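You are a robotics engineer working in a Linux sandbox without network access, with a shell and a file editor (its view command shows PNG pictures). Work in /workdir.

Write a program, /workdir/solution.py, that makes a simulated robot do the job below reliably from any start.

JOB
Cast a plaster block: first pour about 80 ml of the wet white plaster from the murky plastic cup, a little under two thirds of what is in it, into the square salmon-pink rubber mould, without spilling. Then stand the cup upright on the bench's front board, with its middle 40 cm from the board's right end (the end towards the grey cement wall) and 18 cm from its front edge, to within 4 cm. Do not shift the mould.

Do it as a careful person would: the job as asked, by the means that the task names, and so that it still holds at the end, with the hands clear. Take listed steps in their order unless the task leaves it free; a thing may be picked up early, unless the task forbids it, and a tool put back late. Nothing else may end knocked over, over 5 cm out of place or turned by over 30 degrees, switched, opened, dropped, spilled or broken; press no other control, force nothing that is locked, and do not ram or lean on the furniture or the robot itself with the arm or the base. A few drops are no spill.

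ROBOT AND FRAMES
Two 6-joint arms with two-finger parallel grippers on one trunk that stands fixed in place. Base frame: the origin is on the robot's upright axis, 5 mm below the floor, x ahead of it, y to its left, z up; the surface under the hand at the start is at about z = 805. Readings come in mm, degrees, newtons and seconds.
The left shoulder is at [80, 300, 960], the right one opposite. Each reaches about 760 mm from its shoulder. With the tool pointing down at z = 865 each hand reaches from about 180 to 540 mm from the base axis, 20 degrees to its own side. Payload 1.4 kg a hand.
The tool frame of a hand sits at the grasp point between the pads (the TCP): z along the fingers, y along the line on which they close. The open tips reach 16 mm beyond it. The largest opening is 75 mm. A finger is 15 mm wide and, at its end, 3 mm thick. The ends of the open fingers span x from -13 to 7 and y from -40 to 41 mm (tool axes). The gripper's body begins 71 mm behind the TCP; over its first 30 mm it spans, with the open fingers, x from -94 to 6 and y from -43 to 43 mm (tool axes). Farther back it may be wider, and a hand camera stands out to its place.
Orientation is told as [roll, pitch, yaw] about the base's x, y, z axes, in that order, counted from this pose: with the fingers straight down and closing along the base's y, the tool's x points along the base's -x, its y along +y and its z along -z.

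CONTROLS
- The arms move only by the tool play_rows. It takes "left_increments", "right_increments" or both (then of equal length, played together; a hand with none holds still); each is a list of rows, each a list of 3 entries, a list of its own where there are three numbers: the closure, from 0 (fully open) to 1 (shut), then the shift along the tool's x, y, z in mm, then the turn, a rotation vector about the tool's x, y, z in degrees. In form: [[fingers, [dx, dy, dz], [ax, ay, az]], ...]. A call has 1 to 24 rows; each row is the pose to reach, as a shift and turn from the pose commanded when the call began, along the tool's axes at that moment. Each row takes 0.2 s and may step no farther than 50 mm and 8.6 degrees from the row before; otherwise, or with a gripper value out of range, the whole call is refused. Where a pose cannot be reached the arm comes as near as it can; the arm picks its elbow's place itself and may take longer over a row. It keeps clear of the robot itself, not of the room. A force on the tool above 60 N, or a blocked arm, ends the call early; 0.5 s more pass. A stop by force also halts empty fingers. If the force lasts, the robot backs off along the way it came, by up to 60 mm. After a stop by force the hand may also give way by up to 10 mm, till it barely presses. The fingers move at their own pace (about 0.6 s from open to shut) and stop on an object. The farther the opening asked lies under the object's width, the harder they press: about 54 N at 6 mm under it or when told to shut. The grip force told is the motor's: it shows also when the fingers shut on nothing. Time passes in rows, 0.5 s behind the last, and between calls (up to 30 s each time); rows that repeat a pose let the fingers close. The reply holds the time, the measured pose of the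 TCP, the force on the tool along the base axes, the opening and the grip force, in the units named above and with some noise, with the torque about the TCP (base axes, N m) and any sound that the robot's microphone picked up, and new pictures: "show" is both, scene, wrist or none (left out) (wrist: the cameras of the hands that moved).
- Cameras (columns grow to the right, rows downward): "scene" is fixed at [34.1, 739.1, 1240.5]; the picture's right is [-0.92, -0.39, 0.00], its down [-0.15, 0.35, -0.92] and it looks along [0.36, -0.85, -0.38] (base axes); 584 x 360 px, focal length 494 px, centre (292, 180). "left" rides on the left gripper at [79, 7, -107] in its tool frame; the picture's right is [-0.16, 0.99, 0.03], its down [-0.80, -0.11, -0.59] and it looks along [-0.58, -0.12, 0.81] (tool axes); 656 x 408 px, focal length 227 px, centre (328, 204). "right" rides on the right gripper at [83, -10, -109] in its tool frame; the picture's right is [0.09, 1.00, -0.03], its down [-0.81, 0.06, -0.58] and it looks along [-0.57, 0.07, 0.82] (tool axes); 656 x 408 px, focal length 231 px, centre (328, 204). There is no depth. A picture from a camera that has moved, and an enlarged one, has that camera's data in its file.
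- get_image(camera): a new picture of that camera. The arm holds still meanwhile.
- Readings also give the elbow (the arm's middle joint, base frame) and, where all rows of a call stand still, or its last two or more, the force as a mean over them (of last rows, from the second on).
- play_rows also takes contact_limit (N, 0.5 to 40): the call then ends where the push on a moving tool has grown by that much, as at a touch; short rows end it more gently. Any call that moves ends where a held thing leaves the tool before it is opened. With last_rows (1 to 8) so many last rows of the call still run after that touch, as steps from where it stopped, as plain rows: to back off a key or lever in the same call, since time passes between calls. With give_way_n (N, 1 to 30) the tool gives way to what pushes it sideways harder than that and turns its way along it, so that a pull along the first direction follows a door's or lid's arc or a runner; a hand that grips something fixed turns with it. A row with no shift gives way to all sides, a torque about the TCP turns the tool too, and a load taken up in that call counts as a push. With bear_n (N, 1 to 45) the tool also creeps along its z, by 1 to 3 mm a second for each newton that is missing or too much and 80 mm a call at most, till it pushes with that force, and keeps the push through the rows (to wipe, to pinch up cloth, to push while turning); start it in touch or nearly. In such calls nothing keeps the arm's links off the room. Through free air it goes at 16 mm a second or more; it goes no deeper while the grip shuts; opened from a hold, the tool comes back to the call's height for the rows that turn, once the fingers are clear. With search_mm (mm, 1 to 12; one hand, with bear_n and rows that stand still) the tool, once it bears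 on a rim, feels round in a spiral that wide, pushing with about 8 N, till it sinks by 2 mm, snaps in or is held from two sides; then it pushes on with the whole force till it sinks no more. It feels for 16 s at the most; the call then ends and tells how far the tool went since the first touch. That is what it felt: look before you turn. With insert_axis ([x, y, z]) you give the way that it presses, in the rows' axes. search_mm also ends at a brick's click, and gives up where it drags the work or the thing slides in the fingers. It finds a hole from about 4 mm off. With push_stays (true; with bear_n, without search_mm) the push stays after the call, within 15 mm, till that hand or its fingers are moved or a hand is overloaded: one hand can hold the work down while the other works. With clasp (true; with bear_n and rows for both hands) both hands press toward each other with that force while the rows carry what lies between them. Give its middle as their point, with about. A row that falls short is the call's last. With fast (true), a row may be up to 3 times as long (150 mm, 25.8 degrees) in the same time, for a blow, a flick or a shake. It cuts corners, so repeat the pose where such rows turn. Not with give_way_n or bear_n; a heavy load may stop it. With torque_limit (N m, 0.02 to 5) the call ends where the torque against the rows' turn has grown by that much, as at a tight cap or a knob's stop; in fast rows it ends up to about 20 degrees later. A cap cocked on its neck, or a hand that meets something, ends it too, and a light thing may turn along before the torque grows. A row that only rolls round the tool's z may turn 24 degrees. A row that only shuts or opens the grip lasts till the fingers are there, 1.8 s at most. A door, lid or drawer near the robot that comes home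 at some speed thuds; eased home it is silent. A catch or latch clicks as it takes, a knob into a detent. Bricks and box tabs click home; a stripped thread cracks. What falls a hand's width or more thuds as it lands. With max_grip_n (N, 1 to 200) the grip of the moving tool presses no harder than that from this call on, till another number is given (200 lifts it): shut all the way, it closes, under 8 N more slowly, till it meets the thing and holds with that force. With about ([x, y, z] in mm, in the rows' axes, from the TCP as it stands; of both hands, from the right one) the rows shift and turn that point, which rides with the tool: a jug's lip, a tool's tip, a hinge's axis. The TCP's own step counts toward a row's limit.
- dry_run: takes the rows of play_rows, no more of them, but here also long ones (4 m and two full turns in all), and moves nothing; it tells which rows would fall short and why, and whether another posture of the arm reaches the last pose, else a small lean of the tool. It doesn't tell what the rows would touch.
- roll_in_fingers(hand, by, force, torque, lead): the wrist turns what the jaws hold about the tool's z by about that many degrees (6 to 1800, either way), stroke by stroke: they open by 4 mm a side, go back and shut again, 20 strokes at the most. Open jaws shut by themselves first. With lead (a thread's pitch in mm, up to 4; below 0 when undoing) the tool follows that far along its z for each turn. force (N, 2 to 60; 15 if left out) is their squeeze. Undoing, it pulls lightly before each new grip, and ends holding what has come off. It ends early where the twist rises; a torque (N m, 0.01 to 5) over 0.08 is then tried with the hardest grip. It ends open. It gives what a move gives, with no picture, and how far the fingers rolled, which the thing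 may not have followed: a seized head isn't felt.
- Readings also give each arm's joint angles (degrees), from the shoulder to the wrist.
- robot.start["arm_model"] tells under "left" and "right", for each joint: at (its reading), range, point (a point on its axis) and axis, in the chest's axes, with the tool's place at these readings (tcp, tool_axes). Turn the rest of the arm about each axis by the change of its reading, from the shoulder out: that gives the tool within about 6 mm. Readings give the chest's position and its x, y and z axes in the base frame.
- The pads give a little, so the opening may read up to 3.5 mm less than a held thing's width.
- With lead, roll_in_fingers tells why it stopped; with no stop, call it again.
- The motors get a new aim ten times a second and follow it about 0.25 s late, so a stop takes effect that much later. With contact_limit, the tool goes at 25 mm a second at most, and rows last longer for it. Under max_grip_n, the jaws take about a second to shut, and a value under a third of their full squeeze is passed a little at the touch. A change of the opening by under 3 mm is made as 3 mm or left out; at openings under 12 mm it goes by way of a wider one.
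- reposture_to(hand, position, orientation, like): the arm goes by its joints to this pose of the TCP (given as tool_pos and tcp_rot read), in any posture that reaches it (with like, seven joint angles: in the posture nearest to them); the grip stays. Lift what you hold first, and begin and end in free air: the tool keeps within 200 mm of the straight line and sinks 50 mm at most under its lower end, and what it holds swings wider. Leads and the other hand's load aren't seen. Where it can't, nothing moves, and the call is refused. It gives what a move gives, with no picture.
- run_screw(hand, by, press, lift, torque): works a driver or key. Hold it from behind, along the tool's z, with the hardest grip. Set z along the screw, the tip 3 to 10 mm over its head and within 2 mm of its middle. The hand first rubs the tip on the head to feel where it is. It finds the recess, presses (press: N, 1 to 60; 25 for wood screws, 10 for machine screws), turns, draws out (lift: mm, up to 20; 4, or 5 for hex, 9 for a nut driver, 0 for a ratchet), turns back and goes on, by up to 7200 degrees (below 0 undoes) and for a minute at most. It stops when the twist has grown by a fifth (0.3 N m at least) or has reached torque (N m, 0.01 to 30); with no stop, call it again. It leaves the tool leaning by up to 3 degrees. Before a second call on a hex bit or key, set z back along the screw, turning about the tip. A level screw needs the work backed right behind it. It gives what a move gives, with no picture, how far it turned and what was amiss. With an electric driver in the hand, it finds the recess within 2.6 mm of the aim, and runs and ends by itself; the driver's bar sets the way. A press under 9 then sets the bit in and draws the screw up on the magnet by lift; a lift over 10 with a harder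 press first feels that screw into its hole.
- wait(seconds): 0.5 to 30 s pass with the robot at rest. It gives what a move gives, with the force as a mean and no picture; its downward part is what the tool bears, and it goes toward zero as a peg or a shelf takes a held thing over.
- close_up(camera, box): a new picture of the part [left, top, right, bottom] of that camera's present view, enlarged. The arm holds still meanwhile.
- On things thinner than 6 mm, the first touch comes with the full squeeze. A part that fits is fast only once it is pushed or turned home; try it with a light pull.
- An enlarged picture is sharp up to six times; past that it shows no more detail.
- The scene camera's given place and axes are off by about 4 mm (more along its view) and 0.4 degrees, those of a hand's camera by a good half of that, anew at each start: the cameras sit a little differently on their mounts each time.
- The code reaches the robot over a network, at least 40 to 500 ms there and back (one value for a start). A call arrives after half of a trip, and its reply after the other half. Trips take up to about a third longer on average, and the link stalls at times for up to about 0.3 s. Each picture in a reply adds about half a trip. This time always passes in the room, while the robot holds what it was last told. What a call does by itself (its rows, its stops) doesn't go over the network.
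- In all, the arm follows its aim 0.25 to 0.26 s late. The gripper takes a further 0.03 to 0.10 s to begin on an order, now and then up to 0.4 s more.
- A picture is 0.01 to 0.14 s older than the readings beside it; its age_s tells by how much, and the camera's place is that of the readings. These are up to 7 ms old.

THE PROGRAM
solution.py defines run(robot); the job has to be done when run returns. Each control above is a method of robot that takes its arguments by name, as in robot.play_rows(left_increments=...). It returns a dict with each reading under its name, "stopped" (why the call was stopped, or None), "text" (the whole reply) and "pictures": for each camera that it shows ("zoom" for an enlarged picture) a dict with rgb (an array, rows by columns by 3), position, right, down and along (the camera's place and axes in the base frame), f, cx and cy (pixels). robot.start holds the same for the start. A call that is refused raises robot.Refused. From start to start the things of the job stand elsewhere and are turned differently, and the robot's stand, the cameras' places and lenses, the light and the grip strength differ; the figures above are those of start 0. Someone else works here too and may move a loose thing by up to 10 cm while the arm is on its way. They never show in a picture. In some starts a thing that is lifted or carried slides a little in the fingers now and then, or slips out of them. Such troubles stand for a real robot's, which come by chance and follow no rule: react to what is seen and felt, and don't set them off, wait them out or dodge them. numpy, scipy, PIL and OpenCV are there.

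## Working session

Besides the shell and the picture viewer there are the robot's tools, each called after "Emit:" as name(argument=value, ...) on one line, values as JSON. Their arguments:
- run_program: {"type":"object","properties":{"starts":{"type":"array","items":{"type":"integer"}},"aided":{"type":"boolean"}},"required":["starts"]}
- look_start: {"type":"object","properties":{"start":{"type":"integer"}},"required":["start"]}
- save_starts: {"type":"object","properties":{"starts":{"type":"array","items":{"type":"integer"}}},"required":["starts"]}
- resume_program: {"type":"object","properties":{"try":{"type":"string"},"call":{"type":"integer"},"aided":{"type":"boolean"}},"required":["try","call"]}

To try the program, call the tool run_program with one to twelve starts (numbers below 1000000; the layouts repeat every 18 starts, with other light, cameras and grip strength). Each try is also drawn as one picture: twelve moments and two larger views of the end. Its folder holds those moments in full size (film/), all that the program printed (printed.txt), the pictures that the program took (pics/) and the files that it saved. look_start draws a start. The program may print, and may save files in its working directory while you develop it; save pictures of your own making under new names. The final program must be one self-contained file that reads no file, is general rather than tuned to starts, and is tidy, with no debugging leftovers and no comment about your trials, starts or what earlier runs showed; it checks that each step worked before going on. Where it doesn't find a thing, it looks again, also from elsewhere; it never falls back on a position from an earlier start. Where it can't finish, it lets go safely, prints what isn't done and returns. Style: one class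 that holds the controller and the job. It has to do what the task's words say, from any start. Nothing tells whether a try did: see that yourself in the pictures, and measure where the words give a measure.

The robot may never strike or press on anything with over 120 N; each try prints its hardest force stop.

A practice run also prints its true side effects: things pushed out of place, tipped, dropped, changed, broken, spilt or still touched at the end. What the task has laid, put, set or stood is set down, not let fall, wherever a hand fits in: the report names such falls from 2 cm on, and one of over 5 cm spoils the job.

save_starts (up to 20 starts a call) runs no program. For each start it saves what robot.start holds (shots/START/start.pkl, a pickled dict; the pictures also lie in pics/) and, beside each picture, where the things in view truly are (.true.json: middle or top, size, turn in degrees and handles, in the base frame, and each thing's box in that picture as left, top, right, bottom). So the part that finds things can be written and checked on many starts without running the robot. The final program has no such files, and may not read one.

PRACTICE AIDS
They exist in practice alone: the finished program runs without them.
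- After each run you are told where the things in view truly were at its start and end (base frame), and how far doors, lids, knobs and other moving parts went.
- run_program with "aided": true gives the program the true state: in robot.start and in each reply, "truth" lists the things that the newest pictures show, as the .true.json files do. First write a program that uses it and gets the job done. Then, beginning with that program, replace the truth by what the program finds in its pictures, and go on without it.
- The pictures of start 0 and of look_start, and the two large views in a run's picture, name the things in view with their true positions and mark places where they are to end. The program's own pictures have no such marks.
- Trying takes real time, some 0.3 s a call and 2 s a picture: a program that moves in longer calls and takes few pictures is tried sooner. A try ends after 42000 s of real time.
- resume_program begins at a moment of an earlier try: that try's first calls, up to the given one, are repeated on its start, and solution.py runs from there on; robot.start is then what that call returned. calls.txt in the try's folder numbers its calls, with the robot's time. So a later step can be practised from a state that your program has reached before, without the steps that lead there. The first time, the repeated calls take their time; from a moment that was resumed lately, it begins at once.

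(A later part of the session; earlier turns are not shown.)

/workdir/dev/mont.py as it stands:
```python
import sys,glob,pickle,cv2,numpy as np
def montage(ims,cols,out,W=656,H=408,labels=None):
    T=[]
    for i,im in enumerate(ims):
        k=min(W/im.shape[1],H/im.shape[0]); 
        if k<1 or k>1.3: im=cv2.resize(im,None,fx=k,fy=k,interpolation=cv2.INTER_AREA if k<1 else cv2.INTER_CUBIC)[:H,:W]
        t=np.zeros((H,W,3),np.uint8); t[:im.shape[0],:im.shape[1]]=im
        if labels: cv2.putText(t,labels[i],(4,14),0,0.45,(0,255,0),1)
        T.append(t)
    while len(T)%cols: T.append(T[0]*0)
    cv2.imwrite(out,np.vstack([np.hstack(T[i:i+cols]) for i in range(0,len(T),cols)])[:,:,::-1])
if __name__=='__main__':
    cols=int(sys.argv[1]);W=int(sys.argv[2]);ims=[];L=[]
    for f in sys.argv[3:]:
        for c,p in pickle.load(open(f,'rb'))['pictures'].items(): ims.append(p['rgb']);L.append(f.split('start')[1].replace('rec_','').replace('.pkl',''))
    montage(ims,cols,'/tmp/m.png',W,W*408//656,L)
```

```bash
cd /workdir && cat dev/hook.py; cat dev/rep.py; cat dev/show.py; ls runs | tail -15; ls runs/017_start1; cat runs/017_start1/printed.txt; cat runs/017_start1/log.txt | cut -c1-260 | head -80
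```

```text
import pickle, traceback, time, builtins
np.set_printoptions(precision=1, suppress=True, linewidth=200)
LOG = open('log.txt', 'w')
def log(*a): builtins.print(*a, file=LOG, flush=True)
def print(*a): builtins.print(*a); log('PRINT', *a)
class Proxy:
    def __init__(s, r): s.r = r; s.start = r.start; s.Refused = r.Refused; s.T = {}; s.calls = 0; s.note(r.start)
    def note(s, rep):
        for t in rep.get('truth') or []: s.T[t['name']] = t
        if rep.get('pictures'): s.pic = list(rep['pictures'].values())[0]
        if rep.get('stopped') or 'sound' in rep.get('text', '').lower() or 'heard' in rep.get('text', '').lower(): log('TEXT', s.calls, rep.get('stopped'), rep['text'][:1500])
        return rep
    def __getattr__(s, n):
        def f(**k):
            s.calls += 1
            return s.note(getattr(s.r, n)(**k))
        return f
_pv = plaster_volume
def plaster_volume(view, cup, up, least, most):
    v = _pv(view, cup, up, least, most)
    log('  LEVEL', view.n, v, 'score %.2f level %.1f tilt %.1f' % (view.debug[0], *view.debug[2:]), 'range %.0f %.0f' % (least, most))
    pickle.dump(dict(up=up, least=least, most=most, v=v, debug=view.debug), open(f'lev_{view.n:03d}.pkl', 'wb'))
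    return v
class Dev(PlasterCaster):
    n = 0
    def where(s): return '>'.join(f.name for f in traceback.extract_stack()[:-2] if f.name in PlasterCaster.__dict__ and f.name not in ('work', 'move', 'view', 'measure'))
    def tr(s):
        c, m = s.robot.T.get('murky plastic cup'), s.robot.T.get('square block mould')
        return f"TRUE cup {c['centre']} t{c['tilt']} z{c['foot_top_z'][0]} mould {m['centre']}" if c and m else ''
    def view(s, camera, middle=None, radius=None, fingers=True):
        v = super().view(camera, middle, radius, fingers); s.n += 1; v.n = s.n
        g = s.grip
        pickle.dump(dict(pic=s.robot.pic, camera=camera, fingers=fingers, where=s.where(), T=dict(s.robot.T), tilt=s.tilt, grip=g and (g.foot, g.frame),
                         last={k: x for k, x in s.readings.items() if k not in ('pictures', 'text')}), open(f'v_{s.n:03d}.pkl', 'wb'))
        log(' view', s.n, camera, s.where(), s.tr())
        return v
    def measure(s, camera, kind, guess, shift, lean, fingers=True):
        r = super().measure(camera, kind, guess, shift, lean, fingers); t = s.debug
        log('  FIT', s.n, camera, kind.name, 'ok' if r else 'NO', 'q%.2f' % t.quality, t.foot, 'd', t.foot - guess.foot, 'turn', rotvec(t.frame.T @ guess.frame), 'tilt %.1f' % angle_between(t.frame[2], UP))
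        pickle.dump(dict(kind=kind.name, guess=(guess.foot, guess.frame), shift=shift, lean=lean, out=(t.foot, t.frame), q=t.quality, ok=bool(r)), open(f'fit_{s.n:03d}.pkl', 'wb'))
        return r
    def log_grip(s):
        g = s.grip; log('  GRIP tcp in cup', g.frame @ -g.foot, 'rot', rotvec(g.frame @ wall_grip(19).frame.T), 'gap', s.readings['left_finger_gap'], 't', s.readings['clock'], s.where(), 'tilt %.0f' % s.tilt)
    def log_board(s, view, b):
        log('  FIT', s.n, 'right board q%.2f' % b.quality, b.foot, rotvec(b.frame.T))
        pickle.dump(dict(kind='board', out=(b.foot, b.frame), q=b.quality, ok=b.quality > BOARD.quality), open(f'fit_{s.n:03d}.pkl', 'wb'))
    def move(s, poses, speed=15.0, spin=5.0, hand='left', **o):
        try: super().move(poses, speed, spin, hand, **o)
        finally:
            p, R = s.pose(hand); r = s.readings
            log('mv', s.robot.calls, 't', r['clock'], hand[0], s.where(), p, 'err', p - poses[-1][0], rotvec(R @ poses[-1][1].T), 'F', r[hand + '_contact_force'], 'gap', r[hand + '_finger_gap'], r[hand + '_grasp_force'], 'tilt %.1f' % s.tilt)
def run(robot):
    t = time.process_time(); d = Dev(Proxy(robot))
    def level(tag):
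        for cams in (('scene',), ('right',)):
            c = d.measure(cams[0], CUP, d.place, 12, 2)
            if c: log('CHECK', tag, cams[0], plaster_volume(c.view, c, c.frame[2], 5, 175), '%.2f' % c.view.debug[0])
    try:
        d.work(); log('END poured', DOSE - d.still_to_pour(), 'content', d.content, 'clock', d.readings['clock'], 'cpu', time.process_time() - t, 'calls', d.robot.calls); level('end')
    except Exception:
        print(traceback.format_exc()[-900:])
import sys,glob,re
import numpy as np
for r in sorted(glob.glob(f'/workdir/runs/{sys.argv[1]}_*'),key=lambda s:(s.split('start')[0],int(s.split('start')[1]))):
    L=open(r+'/log.txt').read()
    def q(p): 
        v=[float(x) for x in re.findall(p+r'.*?q(-?\d\.\d+)',L)]
        return '%.2f'%min(v) if v else '-'
    z=[]
    for m in re.finditer(r'view \d+ left (\S+) TRUE cup .*? t(\d+) z([\d.]+) mould \[.*, ([\d.]+)\]',L):
        if 'carry' in m[1] or 'pick_up>' in m[1] or 'stand_down' in m[1]: z.append(('_' if 'stand' in m[1] else '')+'%d'%(float(m[3])-float(m[4])+14)+('/%s°'%m[2] if int(m[2])>4 else ''))
    print(r.split('/')[-1],'board',q('right board'),'mouldS',q('scene mould'),'mouldL',q('left mould'),'cupL',q('left cup'),'cupR',q('right cup'),'NO',len(re.findall(' NO ',L)),
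      'V',' '.join('%.0f'%float(x) if x!='None' else x for x in re.findall(r'LEVEL \d+ (\S+)',L)),'minscore',min([float(x) for x in re.findall(r'score (\S+)',L.split('END')[0])] or [0]),'lag',' '.join('%.1f'%float(x) for x in re.findall(r'POUR \S+ \S+ (\S+)',L)),'\n      z '+' '.join(z) if z else '')
import sys,glob,pickle,os
from main import *
from mont import montage
np.set_printoptions(precision=1,suppress=True,linewidth=200)
K=dict(cup=CUP,mould=MOULD,board=BOARD)
def th(t): return Record(foot=t[0].copy(),frame=t[1].copy())
def load(f):
    d=pickle.load(open(f,'rb'));v=make_view(d['pic']);v.rgb=d['pic']['rgb'];v.d=d;c=d['camera']
    v.name=f.split('start')[1].replace('v_','')[:-4]
    if c!='scene':
        v.tcp=np.array(d['last'][c+'_tool_pos']);v.R=Rotation.from_euler('xyz',d['last'][c+'_tcp_rot'],degrees=True).as_matrix()@TOOL_DOWN
        mask_gripper(v,v.tcp,v.R,d['last'][c+'_finger_gap'],d['fingers'])
    for k in('fit','lev'):
        g=f.replace('/v_',f'/{k}_');setattr(v,k,pickle.load(open(g,'rb')) if os.path.exists(g) else None)
    return v
def draw(v,groups,crop=True,gain=None,col=(0,255,0)):
    im=v.rgb;o=np.zeros(2);k=1
    P=np.vstack([project(v,g[0]) for g in groups]) if groups else np.zeros((0,2,2))
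    if crop and groups:
        lo=P.reshape(-1,2).min(0);hi=P.reshape(-1,2).max(0);m=0.15*(hi-lo).max()
        lo=np.clip(lo-m,0,[im.shape[1]-9,im.shape[0]-9]).astype(int);hi=np.maximum(hi+m,lo+9).astype(int)
        im=im[lo[1]:hi[1],lo[0]:hi[0]];o=lo;k=400/max(im.shape[:2])
    im=np.clip(im*(gain or 120/np.median(im.max(2))),0,255).astype(np.uint8)
    im=cv2.resize(im,None,fx=k,fy=k,interpolation=cv2.INTER_CUBIC)
    for a,b in np.clip((P-o+0.5)*k-0.5,-2000,2000):
        a,b=0.65*a+0.35*b,0.35*a+0.65*b
        cv2.line(im,tuple((a*16).astype(int)),tuple((b*16).astype(int)),col,1,cv2.LINE_AA,4)
    return im
def render(v,crop=True):
    g=K[v.fit['kind']].outline(v,th(v.fit['out'])) if v.fit else []
    if v.lev: g+=[(chords(x[::3]),) for x in v.lev['debug'][1]]
    return draw(v,g,crop),v.name+(' q%.2f'%v.fit['q'] if v.fit else '')
def pick(run,pat):
    import re
    out=[]
    for r in sorted(glob.glob(f'/workdir/runs/{run}'),key=lambda s:(s.split('start')[0],int(s.split('start')[1]))):
        L=open(r+'/log.txt').read().split('\n')
        for i,l in enumerate(L):
            if l.startswith(' view') and re.search(pat,l.split('TRUE')[0].rstrip()+' '+(L[i+1].strip() if 'FIT' in L[i+1] else '')): out.append(f'{r}/v_{int(l.split()[1]):03d}.pkl')
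    return out
if __name__=='__main__':
    run,pat,cols,W,H=sys.argv[1:6];fs=pick(run,pat)
    if len(sys.argv)>7: fs=eval('fs[%s]'%sys.argv[7])
    ims,L=zip(*[render(load(f),len(sys.argv)<7 or sys.argv[6]=='c') for f in fs[:48]]);print(len(fs))
    montage(list(ims),int(cols),'/tmp/m.png',int(W),int(H),L)
016_start1
016_start2
016_start4
016_start6
016_start8
017_start1
017_start11
017_start12
017_start13
017_start14
017_start15
017_start16
017_start17
017_start6
017_start7
calls.txt
film
film.png
fit_001.pkl
fit_005.pkl
fit_006.pkl
fit_010.pkl
fit_011.pkl
fit_012.pkl
fit_013.pkl
fit_014.pkl
fit_015.pkl
fit_016.pkl
fit_017.pkl
fit_022.pkl
fit_023.pkl
fit_027.pkl
fit_028.pkl
fit_029.pkl
fit_030.pkl
fit_031.pkl
fit_032.pkl
fit_033.pkl
fit_034.pkl
fit_038.pkl
fit_039.pkl
fit_040.pkl
fit_041.pkl
fit_042.pkl
fit_046.pkl
fit_047.pkl
fit_048.pkl
fit_049.pkl
fit_050.pkl
fit_051.pkl
fit_052.pkl
fit_056.pkl
fit_057.pkl
fit_061.pkl
fit_062.pkl
fit_063.pkl
fit_064.pkl
fit_065.pkl
fit_066.pkl
fit_067.pkl
fit_068.pkl
fit_072.pkl
fit_073.pkl
fit_074.pkl
fit_075.pkl
fit_076.pkl
fit_077.pkl
fit_078.pkl
fit_082.pkl
fit_083.pkl
fit_084.pkl
fit_085.pkl
fit_086.pkl
fit_087.pkl
fit_088.pkl
fit_092.pkl
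fit_093.pkl
fit_097.pkl
fit_098.pkl
fit_099.pkl
fit_100.pkl
fit_101.pkl
fit_102.pkl
fit_103.pkl
fit_104.pkl
fit_108.pkl
fit_109.pkl
fit_110.pkl
fit_111.pkl
fit_112.pkl
fit_113.pkl
fit_114.pkl
fit_118.pkl
fit_119.pkl
fit_120.pkl
fit_121.pkl
fit_122.pkl
fit_126.pkl
fit_127.pkl
fit_131.pkl
fit_132.pkl
fit_133.pkl
fit_134.pkl
fit_135.pkl
fit_136.pkl
fit_137.pkl
fit_141.pkl
fit_142.pkl
fit_143.pkl
fit_144.pkl
fit_145.pkl
fit_146.pkl
fit_147.pkl
fit_151.pkl
fit_152.pkl
fit_153.pkl
fit_154.pkl
fit_155.pkl
fit_156.pkl
fit_157.pkl
fit_161.pkl
fit_162.pkl
fit_166.pkl
fit_167.pkl
fit_168.pkl
fit_169.pkl
fit_170.pkl
fit_171.pkl
fit_175.pkl
fit_176.pkl
fit_177.pkl
fit_178.pkl
fit_179.pkl
fit_180.pkl
fit_184.pkl
fit_185.pkl
fit_186.pkl
fit_187.pkl
fit_188.pkl
fit_189.pkl
fit_190.pkl
fit_194.pkl
fit_195.pkl
fit_199.pkl
fit_200.pkl
fit_201.pkl
fit_202.pkl
fit_203.pkl
fit_204.pkl
fit_205.pkl
fit_206.pkl
fit_210.pkl
fit_211.pkl
fit_212.pkl
fit_213.pkl
fit_214.pkl
fit_215.pkl
fit_216.pkl
fit_220.pkl
fit_221.pkl
fit_222.pkl
fit_223.pkl
fit_224.pkl
fit_225.pkl
fit_226.pkl
fit_230.pkl
fit_231.pkl
fit_235.pkl
fit_236.pkl
fit_237.pkl
fit_238.pkl
fit_239.pkl
fit_240.pkl
fit_241.pkl
fit_242.pkl
fit_246.pkl
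fit_247.pkl
fit_248.pkl
fit_249.pkl
fit_250.pkl
fit_251.pkl
fit_252.pkl
fit_256.pkl
fit_257.pkl
fit_258.pkl
fit_259.pkl
fit_260.pkl
fit_261.pkl
fit_262.pkl
fit_266.pkl
fit_267.pkl
fit_271.pkl
fit_272.pkl
fit_273.pkl
fit_274.pkl
fit_275.pkl
fit_276.pkl
fit_277.pkl
fit_278.pkl
fit_282.pkl
fit_283.pkl
fit_284.pkl
fit_285.pkl
fit_286.pkl
fit_287.pkl
fit_288.pkl
fit_292.pkl
fit_293.pkl
fit_294.pkl
fit_295.pkl
fit_296.pkl
fit_297.pkl
fit_298.pkl
fit_302.pkl
fit_303.pkl
fit_307.pkl
fit_308.pkl
fit_309.pkl
fit_310.pkl
fit_311.pkl
fit_312.pkl
fit_313.pkl
fit_314.pkl
fit_318.pkl
fit_319.pkl
fit_320.pkl
fit_321.pkl
fit_322.pkl
fit_323.pkl
fit_324.pkl
fit_328.pkl
fit_329.pkl
fit_330.pkl
fit_331.pkl
fit_332.pkl
fit_333.pkl
fit_334.pkl
fit_338.pkl
fit_339.pkl
fit_343.pkl
fit_344.pkl
fit_345.pkl
fit_346.pkl
fit_347.pkl
fit_348.pkl
fit_352.pkl
fit_353.pkl
fit_354.pkl
fit_355.pkl
fit_356.pkl
fit_357.pkl
fit_361.pkl
fit_362.pkl
fit_363.pkl
fit_364.pkl
fit_365.pkl
fit_366.pkl
fit_367.pkl
fit_371.pkl
fit_372.pkl
fit_376.pkl
fit_377.pkl
fit_378.pkl
fit_379.pkl
fit_380.pkl
fit_381.pkl
fit_382.pkl
fit_383.pkl
fit_384.pkl
fit_388.pkl
fit_389.pkl
fit_390.pkl
fit_391.pkl
fit_392.pkl
fit_393.pkl
fit_394.pkl
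fit_398.pkl
fit_399.pkl
fit_400.pkl
fit_401.pkl
fit_402.pkl
fit_403.pkl
fit_404.pkl
fit_405.pkl
lev_012.pkl
lev_013.pkl
log.txt
pics
printed.txt
solution.py
v_001.pkl
v_002.pkl
v_003.pkl
v_004.pkl
v_005.pkl
v_006.pkl
v_007.pkl
v_008.pkl
v_009.pkl
v_010.pkl
v_011.pkl
v_012.pkl
v_013.pkl
v_014.pkl
v_015.pkl
v_016.pkl
v_017.pkl
v_018.pkl
v_019.pkl
v_020.pkl
v_021.pkl
v_022.pkl
v_023.pkl
v_024.pkl
v_025.pkl
v_026.pkl
v_027.pkl
v_028.pkl
v_029.pkl
v_030.pkl
v_031.pkl
v_032.pkl
v_033.pkl
v_034.pkl
v_035.pkl
v_036.pkl
v_037.pkl
v_038.pkl
v_039.pkl
v_040.pkl
v_041.pkl
v_042.pkl
v_043.pkl
v_044.pkl
v_045.pkl
v_046.pkl
v_047.pkl
v_048.pkl
v_049.pkl
v_050.pkl
v_051.pkl
v_052.pkl
v_053.pkl
v_054.pkl
v_055.pkl
v_056.pkl
v_057.pkl
v_058.pkl
v_059.pkl
v_060.pkl
v_061.pkl
v_062.pkl
v_063.pkl
v_064.pkl
v_065.pkl
v_066.pkl
v_067.pkl
v_068.pkl
v_069.pkl
v_070.pkl
v_071.pkl
v_072.pkl
v_073.pkl
v_074.pkl
v_075.pkl
v_076.pkl
v_077.pkl
v_078.pkl
v_079.pkl
v_080.pkl
v_081.pkl
v_082.pkl
v_083.pkl
v_084.pkl
v_085.pkl
v_086.pkl
v_087.pkl
v_088.pkl
v_089.pkl
v_090.pkl
v_091.pkl
v_092.pkl
v_093.pkl
v_094.pkl
v_095.pkl
v_096.pkl
v_097.pkl
v_098.pkl
v_099.pkl
v_100.pkl
v_101.pkl
v_102.pkl
v_103.pkl
v_104.pkl
v_105.pkl
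v_106.pkl
v_107.pkl
v_108.pkl
v_109.pkl
v_110.pkl
v_111.pkl
v_112.pkl
v_113.pkl
v_114.pkl
v_115.pkl
v_116.pkl
v_117.pkl
v_118.pkl
v_119.pkl
v_120.pkl
v_121.pkl
v_122.pkl
v_123.pkl
v_124.pkl
v_125.pkl
v_126.pkl
v_127.pkl
v_128.pkl
v_129.pkl
v_130.pkl
v_131.pkl
v_132.pkl
v_133.pkl
v_134.pkl
v_135.pkl
v_136.pkl
v_137.pkl
v_138.pkl
v_139.pkl
v_140.pkl
v_141.pkl
v_142.pkl
v_143.pkl
v_144.pkl
v_145.pkl
v_146.pkl
v_147.pkl
v_148.pkl
v_149.pkl
v_150.pkl
v_151.pkl
v_152.pkl
v_153.pkl
v_154.pkl
v_155.pkl
v_156.pkl
v_157.pkl
v_158.pkl
v_159.pkl
v_160.pkl
v_161.pkl
v_162.pkl
v_163.pkl
v_164.pkl
v_165.pkl
v_166.pkl
v_167.pkl
v_168.pkl
v_169.pkl
v_170.pkl
v_171.pkl
v_172.pkl
v_173.pkl
v_174.pkl
v_175.pkl
v_176.pkl
v_177.pkl
v_178.pkl
v_179.pkl
v_180.pkl
v_181.pkl
v_182.pkl
v_183.pkl
v_184.pkl
v_185.pkl
v_186.pkl
v_187.pkl
v_188.pkl
v_189.pkl
v_190.pkl
v_191.pkl
v_192.pkl
v_193.pkl
v_194.pkl
v_195.pkl
v_196.pkl
v_197.pkl
v_198.pkl
v_199.pkl
v_200.pkl
v_201.pkl
v_202.pkl
v_203.pkl
v_204.pkl
v_205.pkl
v_206.pkl
v_207.pkl
v_208.pkl
v_209.pkl
v_210.pkl
v_211.pkl
v_212.pkl
v_213.pkl
v_214.pkl
v_215.pkl
v_216.pkl
v_217.pkl
v_218.pkl
v_219.pkl
v_220.pkl
v_221.pkl
v_222.pkl
v_223.pkl
v_224.pkl
v_225.pkl
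v_226.pkl
v_227.pkl
v_228.pkl
v_229.pkl
v_230.pkl
v_231.pkl
v_232.pkl
v_233.pkl
v_234.pkl
v_235.pkl
v_236.pkl
v_237.pkl
v_238.pkl
v_239.pkl
v_240.pkl
v_241.pkl
v_242.pkl
v_243.pkl
v_244.pkl
v_245.pkl
v_246.pkl
v_247.pkl
v_248.pkl
v_249.pkl
v_250.pkl
v_251.pkl
v_252.pkl
v_253.pkl
v_254.pkl
v_255.pkl
v_256.pkl
v_257.pkl
v_258.pkl
v_259.pkl
v_260.pkl
v_261.pkl
v_262.pkl
v_263.pkl
v_264.pkl
v_265.pkl
v_266.pkl
v_267.pkl
v_268.pkl
v_269.pkl
v_270.pkl
v_271.pkl
v_272.pkl
v_273.pkl
v_274.pkl
v_275.pkl
v_276.pkl
v_277.pkl
v_278.pkl
v_279.pkl
v_280.pkl
v_281.pkl
v_282.pkl
v_283.pkl
v_284.pkl
v_285.pkl
v_286.pkl
v_287.pkl
v_288.pkl
v_289.pkl
v_290.pkl
v_291.pkl
v_292.pkl
v_293.pkl
v_294.pkl
v_295.pkl
v_296.pkl
v_297.pkl
v_298.pkl
v_299.pkl
v_300.pkl
v_301.pkl
v_302.pkl
v_303.pkl
v_304.pkl
v_305.pkl
v_306.pkl
v_307.pkl
v_308.pkl
v_309.pkl
v_310.pkl
v_311.pkl
v_312.pkl
v_313.pkl
v_314.pkl
v_315.pkl
v_316.pkl
v_317.pkl
v_318.pkl
v_319.pkl
v_320.pkl
v_321.pkl
v_322.pkl
v_323.pkl
v_324.pkl
v_325.pkl
v_326.pkl
v_327.pkl
v_328.pkl
v_329.pkl
v_330.pkl
v_331.pkl
v_332.pkl
v_333.pkl
v_334.pkl
v_335.pkl
v_336.pkl
v_337.pkl
v_338.pkl
v_339.pkl
v_340.pkl
v_341.pkl
v_342.pkl
v_343.pkl
v_344.pkl
v_345.pkl
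v_346.pkl
v_347.pkl
v_348.pkl
v_349.pkl
v_350.pkl
v_351.pkl
v_352.pkl
v_353.pkl
v_354.pkl
v_355.pkl
v_356.pkl
v_357.pkl
v_358.pkl
v_359.pkl
v_360.pkl
v_361.pkl
v_362.pkl
v_363.pkl
v_364.pkl
v_365.pkl
v_366.pkl
v_367.pkl
v_368.pkl
v_369.pkl
v_370.pkl
v_371.pkl
v_372.pkl
v_373.pkl
v_374.pkl
v_375.pkl
v_376.pkl
v_377.pkl
v_378.pkl
v_379.pkl
v_380.pkl
v_381.pkl
v_382.pkl
v_383.pkl
v_384.pkl
v_385.pkl
v_386.pkl
v_387.pkl
v_388.pkl
v_389.pkl
v_390.pkl
v_391.pkl
v_392.pkl
v_393.pkl
v_394.pkl
v_395.pkl
v_396.pkl
v_397.pkl
v_398.pkl
v_399.pkl
v_400.pkl
v_401.pkl
v_402.pkl
v_403.pkl
v_404.pkl
v_405.pkl
Starting afresh: the left arm was stopped: stopped in row 6 (left hand): the held thing left the tool; the commanded pose is now the measured one.
Starting afresh: no upright cup is to be seen.
Starting afresh: no upright cup is to be seen.
Starting afresh: no upright cup is to be seen.
Starting afresh: no upright cup is to be seen.
Starting afresh: no upright cup is to be seen.
Starting afresh: no upright cup is to be seen.
Starting afresh: no upright cup is to be seen.
Starting afresh: no upright cup is to be seen.
Starting afresh: no upright cup is to be seen.
Starting afresh: no upright cup is to be seen.
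Starting afresh: no upright cup is to be seen.
Not done: the cup is not at its place, and 80 ml are still to pour.
mv 1 t 1.8 r find_place>go_to_lookout [ 324.2 -319.2  996.9] err [ 4.2  0.8 -3.1] [-0.5 -0.3 -0.1] F [5.9, 0.1, 2.4] gap 15.4 0.1 tilt 0.0
 view 1 right find_place TRUE cup [445.0, -17.0, 837.0] t0 z795.0 mould [424.0, 237.0, 809.0]
  FIT 1 right board q1.82 [ 332.9 -483.5  789.7] [0.4 0.6 0.6]
mv 3 t 5.8 l sight_mould>find>go_to_lookout [344.  191.1 997. ] err [-6.   1.1  2. ] [-0.1  0.4  0. ] F [-5.9, 0.5, -3.8] gap 75.0 0.1 tilt 0.0
 view 2 scene sight_mould>find>search TRUE cup [445.0, -17.0, 837.0] t0 z795.0 mould [424.0, 237.0, 809.0]
 view 3 left sight_mould>find>search TRUE cup [445.0, -17.0, 837.0] t0 z795.0 mould [424.0, 237.0, 809.0]
 view 4 right sight_mould>find>search TRUE cup [445.0, -17.0, 837.0] t0 z795.0 mould [424.0, 237.0, 809.0]
 view 5 scene sight_mould>find>search TRUE cup [445.0, -17.0, 837.0] t0 z795.0 mould [424.0, 237.0, 809.0]
  FIT 5 scene mould ok q1.09 [440.5 240.9 800.6] d [-4.5  0.9  0.6] turn [ 0.1 -0.1  4. ] tilt 0.2
mv 9 t 10.9 l sight_mould>settle [396.6 232.3 927.7] err [ 5.8 -3.3 -2.9] [-0.3  0.2 -0.1] F [4.2, -1.9, 1.2] gap 75.0 0.1 tilt 0.0
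 view 6 left sight_mould TRUE cup [445.0, -17.0, 837.0] t0 z795.0 mould [424.0, 237.0, 809.0]
  FIT 6 left mould ok q1.17 [426.  239.2 790.7] d [-14.5  -1.7  -9.9] turn [-0.5  0.7  2.5] tilt 0.8
mv 12 t 14.4 l pick_up>find>go_to_lookout [350.1 195.1 996.1] err [0.1 5.1 1.1] [ 0.7 -1.  -0.1] F [-0.2, 0.9, 0.1] gap 75.0 0.0 tilt 0.0
 view 7 scene pick_up>find>search TRUE cup [445.0, -17.0, 837.0] t0 z795.0 mould [424.0, 237.0, 809.0]
 view 8 left pick_up>find>search TRUE cup [445.0, -17.0, 837.0] t0 z795.0 mould [424.0, 237.0, 809.0]
 view 9 right pick_up>find>search TRUE cup [445.0, -17.0, 837.0] t0 z795.0 mould [424.0, 237.0, 809.0]
 view 10 scene pick_up>find>search TRUE cup [445.0, -17.0, 837.0] t0 z795.0 mould [424.0, 237.0, 809.0]
  FIT 10 scene cup ok q1.73 [459.3 -11.5 799.1] d [ 4.3 -1.5 -0.9] turn [ 0.2 -0.2  0. ] tilt 0.2
 view 11 right pick_up TRUE cup [445.0, -17.0, 837.0] t0 z795.0 mould [424.0, 237.0, 809.0]
  FIT 11 right cup ok q1.81 [440.1 -15.7 793.7] d [-19.2  -4.2  -5.4] turn [-0.   2.4  0. ] tilt 2.2
mv 20 t 20.8 l pick_up>settle [390.9   0.8 938.4] err [ 0.1 -2.4  4. ] [-0.7  0.4  0.2] F [3.1, -1.8, 2.7] gap 37.9 0.1 tilt 0.0
 view 12 left pick_up TRUE cup [445.0, -17.0, 837.0] t0 z795.0 mould [424.0, 237.0, 809.0]
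  FIT 12 left cup ok q1.81 [444.  -17.7 791.5] d [-15.4  -6.2  -7.7] turn [-1.4  2.  -0. ] tilt 2.2
  LEVEL 12 123.77889821893038 score 3.13 level 59.0 tilt 0.0 range 10 175
mv 23 t 23.9 l pick_up>settle [423.2 -34.6 900. ] err [-3.4  2.5 -5. ] [ 1.3  0.  -0.4] F [-2.0, 2.3, 1.3] gap 37.9 0.1 tilt 0.0
mv 24 t 24.8 l pick_up>settle [427.1 -37.5 904.5] err [ 0.5 -0.4 -0.5] [ 0.1 -0.1 -0.1] F [-6.1, 4.0, -0.6] gap 37.9 0.1 tilt 0.0
 view 13 left pick_up TRUE cup [445.0, -17.0, 837.0] t0 z795.0 mould [424.0, 237.0, 809.0]
  FIT 13 left cup ok q1.72 [445.2 -16.3 792.4] d [1.2 1.4 0.9] turn [ 0.1 -0.   0. ] tilt 2.2
  LEVEL 13 123.77889821893038 score 2.85 level 59.0 tilt 0.0 range 10 175
mv 27 t 27.5 l pick_up>settle [429.8 -40.6 878.8] err [ 3.1 -4.1  8.9] [-0.7 -0.7 -0.1] F [0.1, 1.1, 3.8] gap 37.9 0.1 tilt 0.0
mv 28 t 28.5 l pick_up>settle [427.5 -36.6 869.4] err [ 0.8 -0.1 -0.5] [-0.4  0.1  0.1] F [0.0, -1.8, 3.7] gap 37.9 0.1 tilt 0.0
 view 14 left pick_up TRUE cup [445.0, -17.0, 837.0] t0 z795.0 mould [424.0, 237.0, 809.0]
  FIT 14 left cup ok q1.69 [445.4 -15.2 792.5] d [0.2 1.  0.1] turn [0.2 0.2 0. ] tilt 2.3
mv 31 t 29.8 l pick_up>settle [426.6 -36.  868.7] err [-0.7 -0.2 -1.3] [-0.3 -0.   0.1] F [-2.2, 2.4, 0.9] gap 37.9 0.1 tilt 0.0
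 view 15 left pick_up TRUE cup [445.0, -17.0, 837.0] t0 z795.0 mould [424.0, 237.0, 809.0]
  FIT 15 left cup ok q1.66 [445.3 -15.3 792.8] d [-0.1 -0.   0.3] turn [-0.1 -0.1 -0. ] tilt 2.2
mv 34 t 33.1 l pick_up>set_fingers [426.9 -35.6 868.3] err [ 0.3  0.4 -0.4] [0.  0.1 0. ] F [-1.3, 1.1, 1.0] gap 8.2 41.4 tilt 0.0
mv 35 t 34.2 l pick_up>hover>settle [425.1 -33.6 869.1] err [ -2.3   1.9 -13.2] [0.9 1.2 0.1] F [-2.0, 2.2, -2.6] gap 8.1 41.1 tilt 0.0
mv 36 t 35.2 l pick_up>hover>settle [420.7 -30.3 870.3] err [ -6.7   5.2 -12. ] [ 1.7  2.  -0.1] F [-0.2, -0.2, -6.0] gap 8.1 40.5 tilt 0.0
mv 37 t 36.3 l pick_up>hover>settle [425.5 -33.3 878.2] err [-1.9  2.2 -4.1] [0.7 0.9 0. ] F [4.2, -4.6, -4.3] gap 8.1 40.5 tilt 0.0
 view 16 left pick_up>check_grip>watch_grip TRUE cup [441.0, -13.0, 846.0] t1 z803.0 mould [424.0, 237.0, 809.0]
  FIT 16 left cup ok q1.67 [441.1 -11.1 802.6] d [-1.4  0.7  2. ] turn [-0.4 -0.2  0. ] tilt 2.8
  GRIP tcp in cup [ -0.9 -30.   74.4] rot [ 0.2  0.4 -0. ] gap 8.1 t 36.3 pick_up>check_grip>watch_grip tilt 0
 view 17 scene pour>go_over_mould>check_mould TRUE cup [441.0, -13.0, 846.0] t1 z803.0 mould [424.0, 237.0, 809.0]
  FIT 17 scene mould ok q1.10 [439.2 242.4 799.6] d [-1.3  1.5 -1. ] turn [ 0.1 -0.1 -0.3] tilt 0.3
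TEXT 42 stopped in row 6 (left hand): the held thing left the tool; the commanded pose is now the measured one clock: 39.3
left_tool_pos: [429.9, 0.6, 891.2]
left_tcp_rot: [5.9, -50.0, -40.0]
left_contact_force: [0.1, -0.3, -0.2]
left_torque: [-0.09, -0.08, -0.01]
left_finger_gap: 2.2
left_grasp_force: 34.0
left_joint angles: [41.3, 18.9, 0.0, 116.2, -5.0, 96.9, 0.9]
left_elbow: [138.9, 229.8, 1209.9]
right_tool_pos: [324.5, -319.1, 996.8]
right_tcp_rot: [-0.5, -0.3, -0.1]
right_contact_force: [-0.8, 0.0, -0.1]
right_torque: [-0.01, -0.01, -0.01]
right_finger_gap: 15.4
right_grasp_force: 0.1
right_joint angles: [-3.3, 7.8, 0.0, 92.4, 79.5, 90.5, -3.2]
right_elbow: [116.1, -303.0, 1221.9]
left joints allow a turn about the tool's z of: [120.0, -120.0]
chest position: [-0.1, 0.1, 960.0]
chest axes: [[1.0, 0.0, 0.0], [0.0, 1.0, 0.0], [0.0, 0.0, 1.0]]
stopped in row 6 (left hand): the held thing left the tool; the commanded pose is now the measured one
mv 42 t 39.3 l pour>go_over_mould>carry>hover>settle [429.9   0.6 891.2] err [  3.6 -16.6  11. ] [-1.7 -1.7 -1.2] F [0.1, -0.3, -0.2] gap 2.2 34.0 tilt 0.0
PRINT Starting afresh: the left arm was stopped: stopped in row 6 (left hand): the held thing left the tool; the commanded pose is now the measured one.
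mv 43 t 40.7 l let_go>stand_down>hover>settle [429.8   2.9 890.1] err [  3.5 -14.3   9.9] [-2.4 -1.6 -1.3] F [2.1, -3.9, 2.5] gap 2.2 34.5 tilt 0.0
mv 44 t 41.8 l let_go>stand_down>hover>settle [431.    6.9 891.1] err [  4.7 -10.3  10.9] [-2.5 -1.4 -1. ] F [1.8, -6.5, 2.8] gap 2.2 34.6 tilt 0.0
mv 45 t 42.8 l let_go>stand_down>hover>settle [430.1   8.5 890.2] err [ 3.8 -8.7 10. ] [-2.5 -1.6 -0.6] F [-1.2, -1.5, 4.2] gap 2.2 35.0 tilt 0.0
mv 46 t 43.9 l let_go>stand_down>hover>settle [429.5   9.6 889.6] err [ 3.2 -7.6  9.4] [-2.1 -1.2 -0.5] F [-3.0, -2.7, 4.5] gap 2.2 35.3 tilt 0.0
mv 47 t 45.0 l let_go>stand_down>hover>settle [432.7  20.  886.5] err [6.4 2.8 6.3] [ 0.1 -1.4  1.4] F [-3.8, -1.8, 6.7] gap 2.2 35.0 tilt 0.0
mv 48 t 45.8 l let_go>stand_down>hover>settle [432.4  19.8 886.3] err [6.1 2.6 6.1] [ 0.  -1.3  1.1] F [-1.9, -2.0, 8.9] gap 2.2 34.9 tilt 0.0
mv 49 t 46.6 l let_go>stand_down [432.6  19.7 886. ] err [ 0.3 -0.   3.7] [-0.1 -0.3  0.1] F [-2.9, -2.3, 11.3] gap 2.2 35.0 tilt 0.0
mv 50 t 47.5 l let_go>stand_down [433.   19.5 885.8] err [ 0.5 -0.1  3.8] [-0.4 -0.5 -0. ] F [-2.2, -1.7, 12.2] gap 2.2 34.3 tilt 0.0
mv 51 t 48.3 l let_go>stand_down [433.7  19.4 885.4] err [ 0.8 -0.   3.6] [-0.2 -0.5 -0. ] F [-3.2, -2.0, 13.6] gap 2.2 34.9 tilt 0.0
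mv 52 t 49.1 l let_go>stand_down [434.2  18.9 885.1] err [ 0.6 -0.4  3.7] [-0.3 -0.4  0. ] F [-5.0, 0.5, 14.0] gap 2.2 34.6 tilt 0.0
mv 53 t 49.9 l let_go>stand_down [437.7  16.2 884.4] err [ 3.6 -2.6  3.3] [-0.8 -0.9  0.1] F [-5.3, 0.5, 13.8] gap 2.2 34.1 tilt 0.0
mv 54 t 50.8 l let_go>stand_down [439.6  14.9 883.9] err [ 2.  -1.2  3.5] [-0.5 -0.7  0.1] F [-4.3, 0.2, 14.4] gap 2.2 35.0 tilt 0.0
```

```bash
cd /workdir/dev && sed -n 300,440p main.py
```

```text
    """Shift and turn a thing, from coarse to fine, till its outline lies on the picture's edges.

    spread tells how far off it may be: three shifts and three turns, along the base's axes.
    """
    random = np.random.default_rng(0)
    spread, total = np.array(spread, float) + 1e-3, np.zeros(6)
    scale, width = pixels_per_mm(view, thing.foot), max(spread[:3].max(), 4)
    for share, blur in ((1, width / 6), (0.4, width / 12), (0.2, 0.4), (0.08, 0.3)):
        spots, normal, table, seen = edge_evidence(view, kind.outline(view, thing), 3 * share * width * scale,
                                                   max(blur * scale, 1.0))
        middle = shifted(thing, UP * kind.height / 2).foot
        motions = list(np.eye(3)) + [np.cross(axis, spots - middle) for axis in np.radians(np.eye(3))]
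        slopes = np.array([((project(view, spots + m / 2) - project(view, spots - m / 2)) * normal).sum(1)
                           for m in motions])
        rows, zero = np.arange(len(table)), table.shape[1] // 2
        mean, scatter = np.zeros(6), np.diag((share * spread) ** 2)
        for count in [12000] + [1500] * 9:
            changes = random.multivariate_normal(mean, scatter, count)
            changes[0] = mean
            at = np.clip(zero + changes @ slopes, 0, 2 * zero - 1e-3)
            low = at.astype(int)
            found = table[rows, low] * (1 + low - at) + table[rows, low + 1] * (at - low)
            best = np.argsort(0.5 * (((total + changes) / spread) ** 2).sum(1) - found.sum(1))[:40]
            mean, scatter = changes[best[:10]].mean(0), 1.5 * np.cov(changes[best].T) + 1e-8 * np.eye(6)
        change = changes[best[0]]
        total += change
        thing = turned(thing, rot(change[3:]), middle)
        thing.foot += change[:3]
    visible = seen[rows, low[best[0]]]
    thing.quality = found[best[0]][visible].sum() / max(visible.sum(), 0.6 * len(visible))
    return thing


def wide_fit(view, kind, thing, spread):
    """The best of the fits that begin at the thing and on each side of it."""
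    offsets = np.vstack([np.zeros(3), np.eye(3), -np.eye(3)]) * spread[:3]
    return max((fit(view, kind, Record(foot=thing.foot + offset, frame=thing.frame), spread * np.repeat([0.7, 1], 3))
                for offset in offsets), key=lambda found: found.quality)


def plaster_volume(view, cup, up, least, most):
    """The volume in the cup, from the near and the far shore of the plaster; None if they don't show."""
    frame = frame_of(cup.frame[2], view.eye - cup.foot)
    tilt, slope = angle_between(up, frame[2]), -(frame @ up)[:2] / (frame @ up)[2]
    levels = [h for h in np.arange(CUP_FLOOR, CUP_HEIGHT, 0.3) if least <= cup_volume(h, tilt) <= most]
    leans = np.radians(np.arange(-6, 6.1, 1.0))
    level, ahead, aside = (grid.reshape(-1, 1, 1) for grid in np.meshgrid(levels, leans, leans))
    angle = np.radians(np.linspace(-58, 58, 24) + [[0], [180]])
    rise = (slope[0] + ahead) * np.cos(angle) + (slope[1] + aside) * np.sin(angle)
    radius = (cup_radius(level) - CUP_WALL) / (1 - CUP_TAPER * rise)
    shores = cup.foot + np.stack([radius * np.cos(angle), radius * np.sin(angle), level + radius * rise], -1) @ frame
    light = cv2.GaussianBlur(view.colour[..., LIGHT], (0, 0), 0.5 * pixels_per_mm(view, cup.foot))
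    steps, _ = contrast(view, light, shores + 0.8 * up, shores - 0.8 * up, 1)
    scores = np.sqrt(np.abs(np.arcsinh(steps / 0.03).mean(-1))).sum(-1) - 10 * (ahead ** 2 + aside ** 2).ravel()
    best = scores.argmax()
    view.debug = (scores[best], shores[best], level.ravel()[best], tilt)  #DEV
    return cup_volume(level.ravel()[best], tilt) if scores[best] > 1.8 else None


# ---------------------------------------------------------------- the controller and the job

class PlasterCaster:
    """Steps that fail raise RuntimeError; the cup is then stood down and the job taken up again."""

    def __init__(self, robot):
        self.robot = robot
        self.readings = robot.start
        model = {key: np.array(value, float) for key, value in robot.start["arm_model"]["left"].items()}
        joints = model["axis"].any(axis=1)
        self.arm = Record(chest=np.array(robot.start["chest position"]), tcp=model["tcp"], tool_axes=model["tool_axes"],
                          **{key: model[key][joints] for key in ("at", "range", "point", "axis")})
        self.commanded_axes = {hand: self.pose(hand)[1] for hand in LOOKOUTS}
        self.closure = OPEN
        self.grip = None  # the cup in the tool's frame
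        self.mould = None  # as the survey saw it
        self.target = None  # the mould as the left hand sees it
        self.site = None  # the free spot on the board where the cup last was, as the left hand sees it
        self.place = None  # where the cup is to end, as the right hand sees it
        self.right_to_left = np.zeros(3)  # from where the right hand sees a thing to where the left one does
        self.pour_heading = None  # set while the cup is over the mould
        self.tilt = 0.0
        self.first_content = self.content = 0.0

    # ---- moving

    def pose(self, hand="left"):
        turn = Rotation.from_euler("xyz", self.readings[hand + "_tcp_rot"], degrees=True).as_matrix()
        return np.array(self.readings[hand + "_tool_pos"], float), turn @ TOOL_DOWN

    def move(self, poses, speed=15.0, spin=5.0, hand="left", **options):
        """Go through poses, at so many mm and degrees a row. Steps count from the readings, which cancels sag."""
        path = [self.pose(hand)]
        for position, axes in poses:
            start, start_axes = path[-1]
            shift, turn = position - start, rotvec(axes @ start_axes.T)
            count = int(max(length(shift) / speed, length(turn) / spin)) + 1
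            path += [(start + shift * i / count, rot(turn * i / count) @ start_axes) for i in range(1, count + 1)]
        closure = self.closure if hand == "left" else NARROW
        for first in range(0, len(path) - 1, 24):
            (start, start_axes), commanded = path[first], self.commanded_axes[hand]
            rows = [[closure, ((position - start) @ commanded).tolist(), (rotvec(axes @ start_axes.T) @ commanded).tolist()]
                    for position, axes in path[first + 1:first + 25]]
            self.readings = self.robot.play_rows(**{hand + "_increments": rows}, **options)
            self.commanded_axes[hand] = commanded @ rot(rows[-1][2])
            if self.readings["stopped"] or length(rotvec(self.commanded_axes[hand] @ self.pose(hand)[1].T)) > 10:
                self.commanded_axes[hand] = self.pose(hand)[1]
            if closure == SHUT and not self.cup_in_fingers():
                raise RuntimeError("the cup is not in the fingers")
            if self.readings["stopped"]:
                raise RuntimeError(f"the {hand} arm was stopped: {self.readings['stopped']}")

    def settle(self, pose, tolerance=3.0, **options):
        """Go to a pose and take out what the soft joints leave over."""
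        for _ in range(6):
            self.move([pose], **options)
            position, axes = self.pose()
            miss = max(length(pose[0] - position), 2 * length(rotvec(pose[1] @ axes.T)))
            if miss < tolerance:
                return
        if miss > tolerance + 10:
            raise RuntimeError("the left arm does not reach its pose")

    def set_fingers(self, closure):
        self.closure = closure
        self.move([self.pose()] * 6, max_grip_n=GRIP_FORCE)

    def cup_in_fingers(self):
        return self.closure == SHUT and self.readings["left_finger_gap"] > 0.8

    def held_cup(self):
        position, axes = self.pose()
        return Record(foot=position + axes @ self.grip.foot, frame=self.grip.frame @ axes.T)

    def tool_for(self, cup):
        """The tool's pose that has the cup in the grip."""
        axes = cup.frame.T @ self.grip.frame
        return cup.foot - axes @ self.grip.foot, axes

    def azimuth(self, point):
        x, y, _ = point - self.arm.chest - self.arm.point[0]
        return np.degrees(np.arctan2(y, x))
```

```bash
cd /workdir && sed -n 80,100p runs/017_start1/log.txt | cut -c1-240; cd dev; python3 show.py '017_start1' '.' 4 400 300 n 14:22
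```

```text
mv 54 t 50.8 l let_go>stand_down [439.6  14.9 883.9] err [ 2.  -1.2  3.5] [-0.5 -0.7  0.1] F [-4.3, 0.2, 14.4] gap 2.2 35.0 tilt 0.0
 view 18 left let_go>stand_down TRUE cup [462.0, 35.0, 838.0] t3 z794.0 mould [424.0, 237.0, 809.0]
mv 56 t 53.2 l let_go>stand_down>set_fingers [411.3  49.8 827.6] err [-28.3  34.9 -56.3] [9.4 8.4 1. ] F [-1.7, 0.4, 3.8] gap 37.4 0.5 tilt 0.0
mv 57 t 55.6 l let_go>withdraw [405.6  51.1 868.4] err [ -5.7   1.3 -24.2] [2.7 3.9 0.3] F [0.0, 1.2, -2.2] gap 37.4 0.1 tilt 0.0
mv 58 t 58.9 l let_go>withdraw>go_to_lookout [ 348.3  190.8 1001. ] err [-1.7  0.8  6. ] [-0.7 -0.8 -0.4] F [-3.3, 0.0, -3.2] gap 75.0 0.0 tilt 0.0
mv 59 t 59.7 l sight_mould>find>go_to_lookout [350.1 189.6 996.3] err [ 0.1 -0.4  1.3] [-0.3 -0.1  0.2] F [-5.2, 1.5, -2.3] gap 75.0 0.1 tilt 0.0
 view 19 scene sight_mould>find>search TRUE cup [415.0, 71.0, 824.0] t83 z780.0 mould [424.0, 237.0, 809.0]
 view 20 left sight_mould>find>search TRUE cup [415.0, 71.0, 824.0] t83 z780.0 mould [424.0, 237.0, 809.0]
 view 21 right sight_mould>find>search TRUE cup [415.0, 71.0, 824.0] t83 z780.0 mould [424.0, 237.0, 809.0]
 view 22 scene sight_mould>find>search TRUE cup [415.0, 71.0, 824.0] t83 z780.0 mould [424.0, 237.0, 809.0]
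  FIT 22 scene mould ok q1.12 [438.6 243.  799.3] d [-1.4  3.  -0.7] turn [0.2 0.  3.9] tilt 0.2
mv 65 t 64.4 l sight_mould>settle [391.8 236.2 927.2] err [ 2.9 -1.2 -2.1] [-0.6  0.8  0.4] F [5.6, -2.8, 1.6] gap 75.0 0.0 tilt 0.0
 view 23 left sight_mould TRUE cup [415.0, 71.0, 824.0] t83 z780.0 mould [424.0, 237.0, 809.0]
  FIT 23 left mould ok q1.22 [426.3 239.3 790.4] d [-12.3  -3.6  -8.9] turn [-0.6  0.4  2.7] tilt 0.6
mv 68 t 67.4 l pick_up>find>go_to_lookout [347.3 193.5 996.1] err [-2.7  3.5  1.1] [ 0.8 -1.  -0.2] F [0.6, 1.1, -0.6] gap 75.0 0.0 tilt 0.0
 view 24 scene pick_up>find>search TRUE cup [415.0, 71.0, 824.0] t83 z780.0 mould [424.0, 237.0, 809.0]
 view 25 left pick_up>find>search TRUE cup [415.0, 71.0, 824.0] t83 z780.0 mould [424.0, 237.0, 809.0]
 view 26 right pick_up>find>search TRUE cup [415.0, 71.0, 824.0] t83 z780.0 mould [424.0, 237.0, 809.0]
 view 27 scene pick_up>find>search TRUE cup [415.0, 71.0, 824.0] t83 z780.0 mould [424.0, 237.0, 809.0]
  FIT 27 scene cup NO q0.75 [446.5  62.6 803.6] d [-13.5   7.6   3.6] turn [ 0.3  0.1 -0. ] tilt 0.3
 view 28 left pick_up>find>search TRUE cup [415.0, 71.0, 824.0] t83 z780.0 mould [424.0, 237.0, 809.0]
8
```

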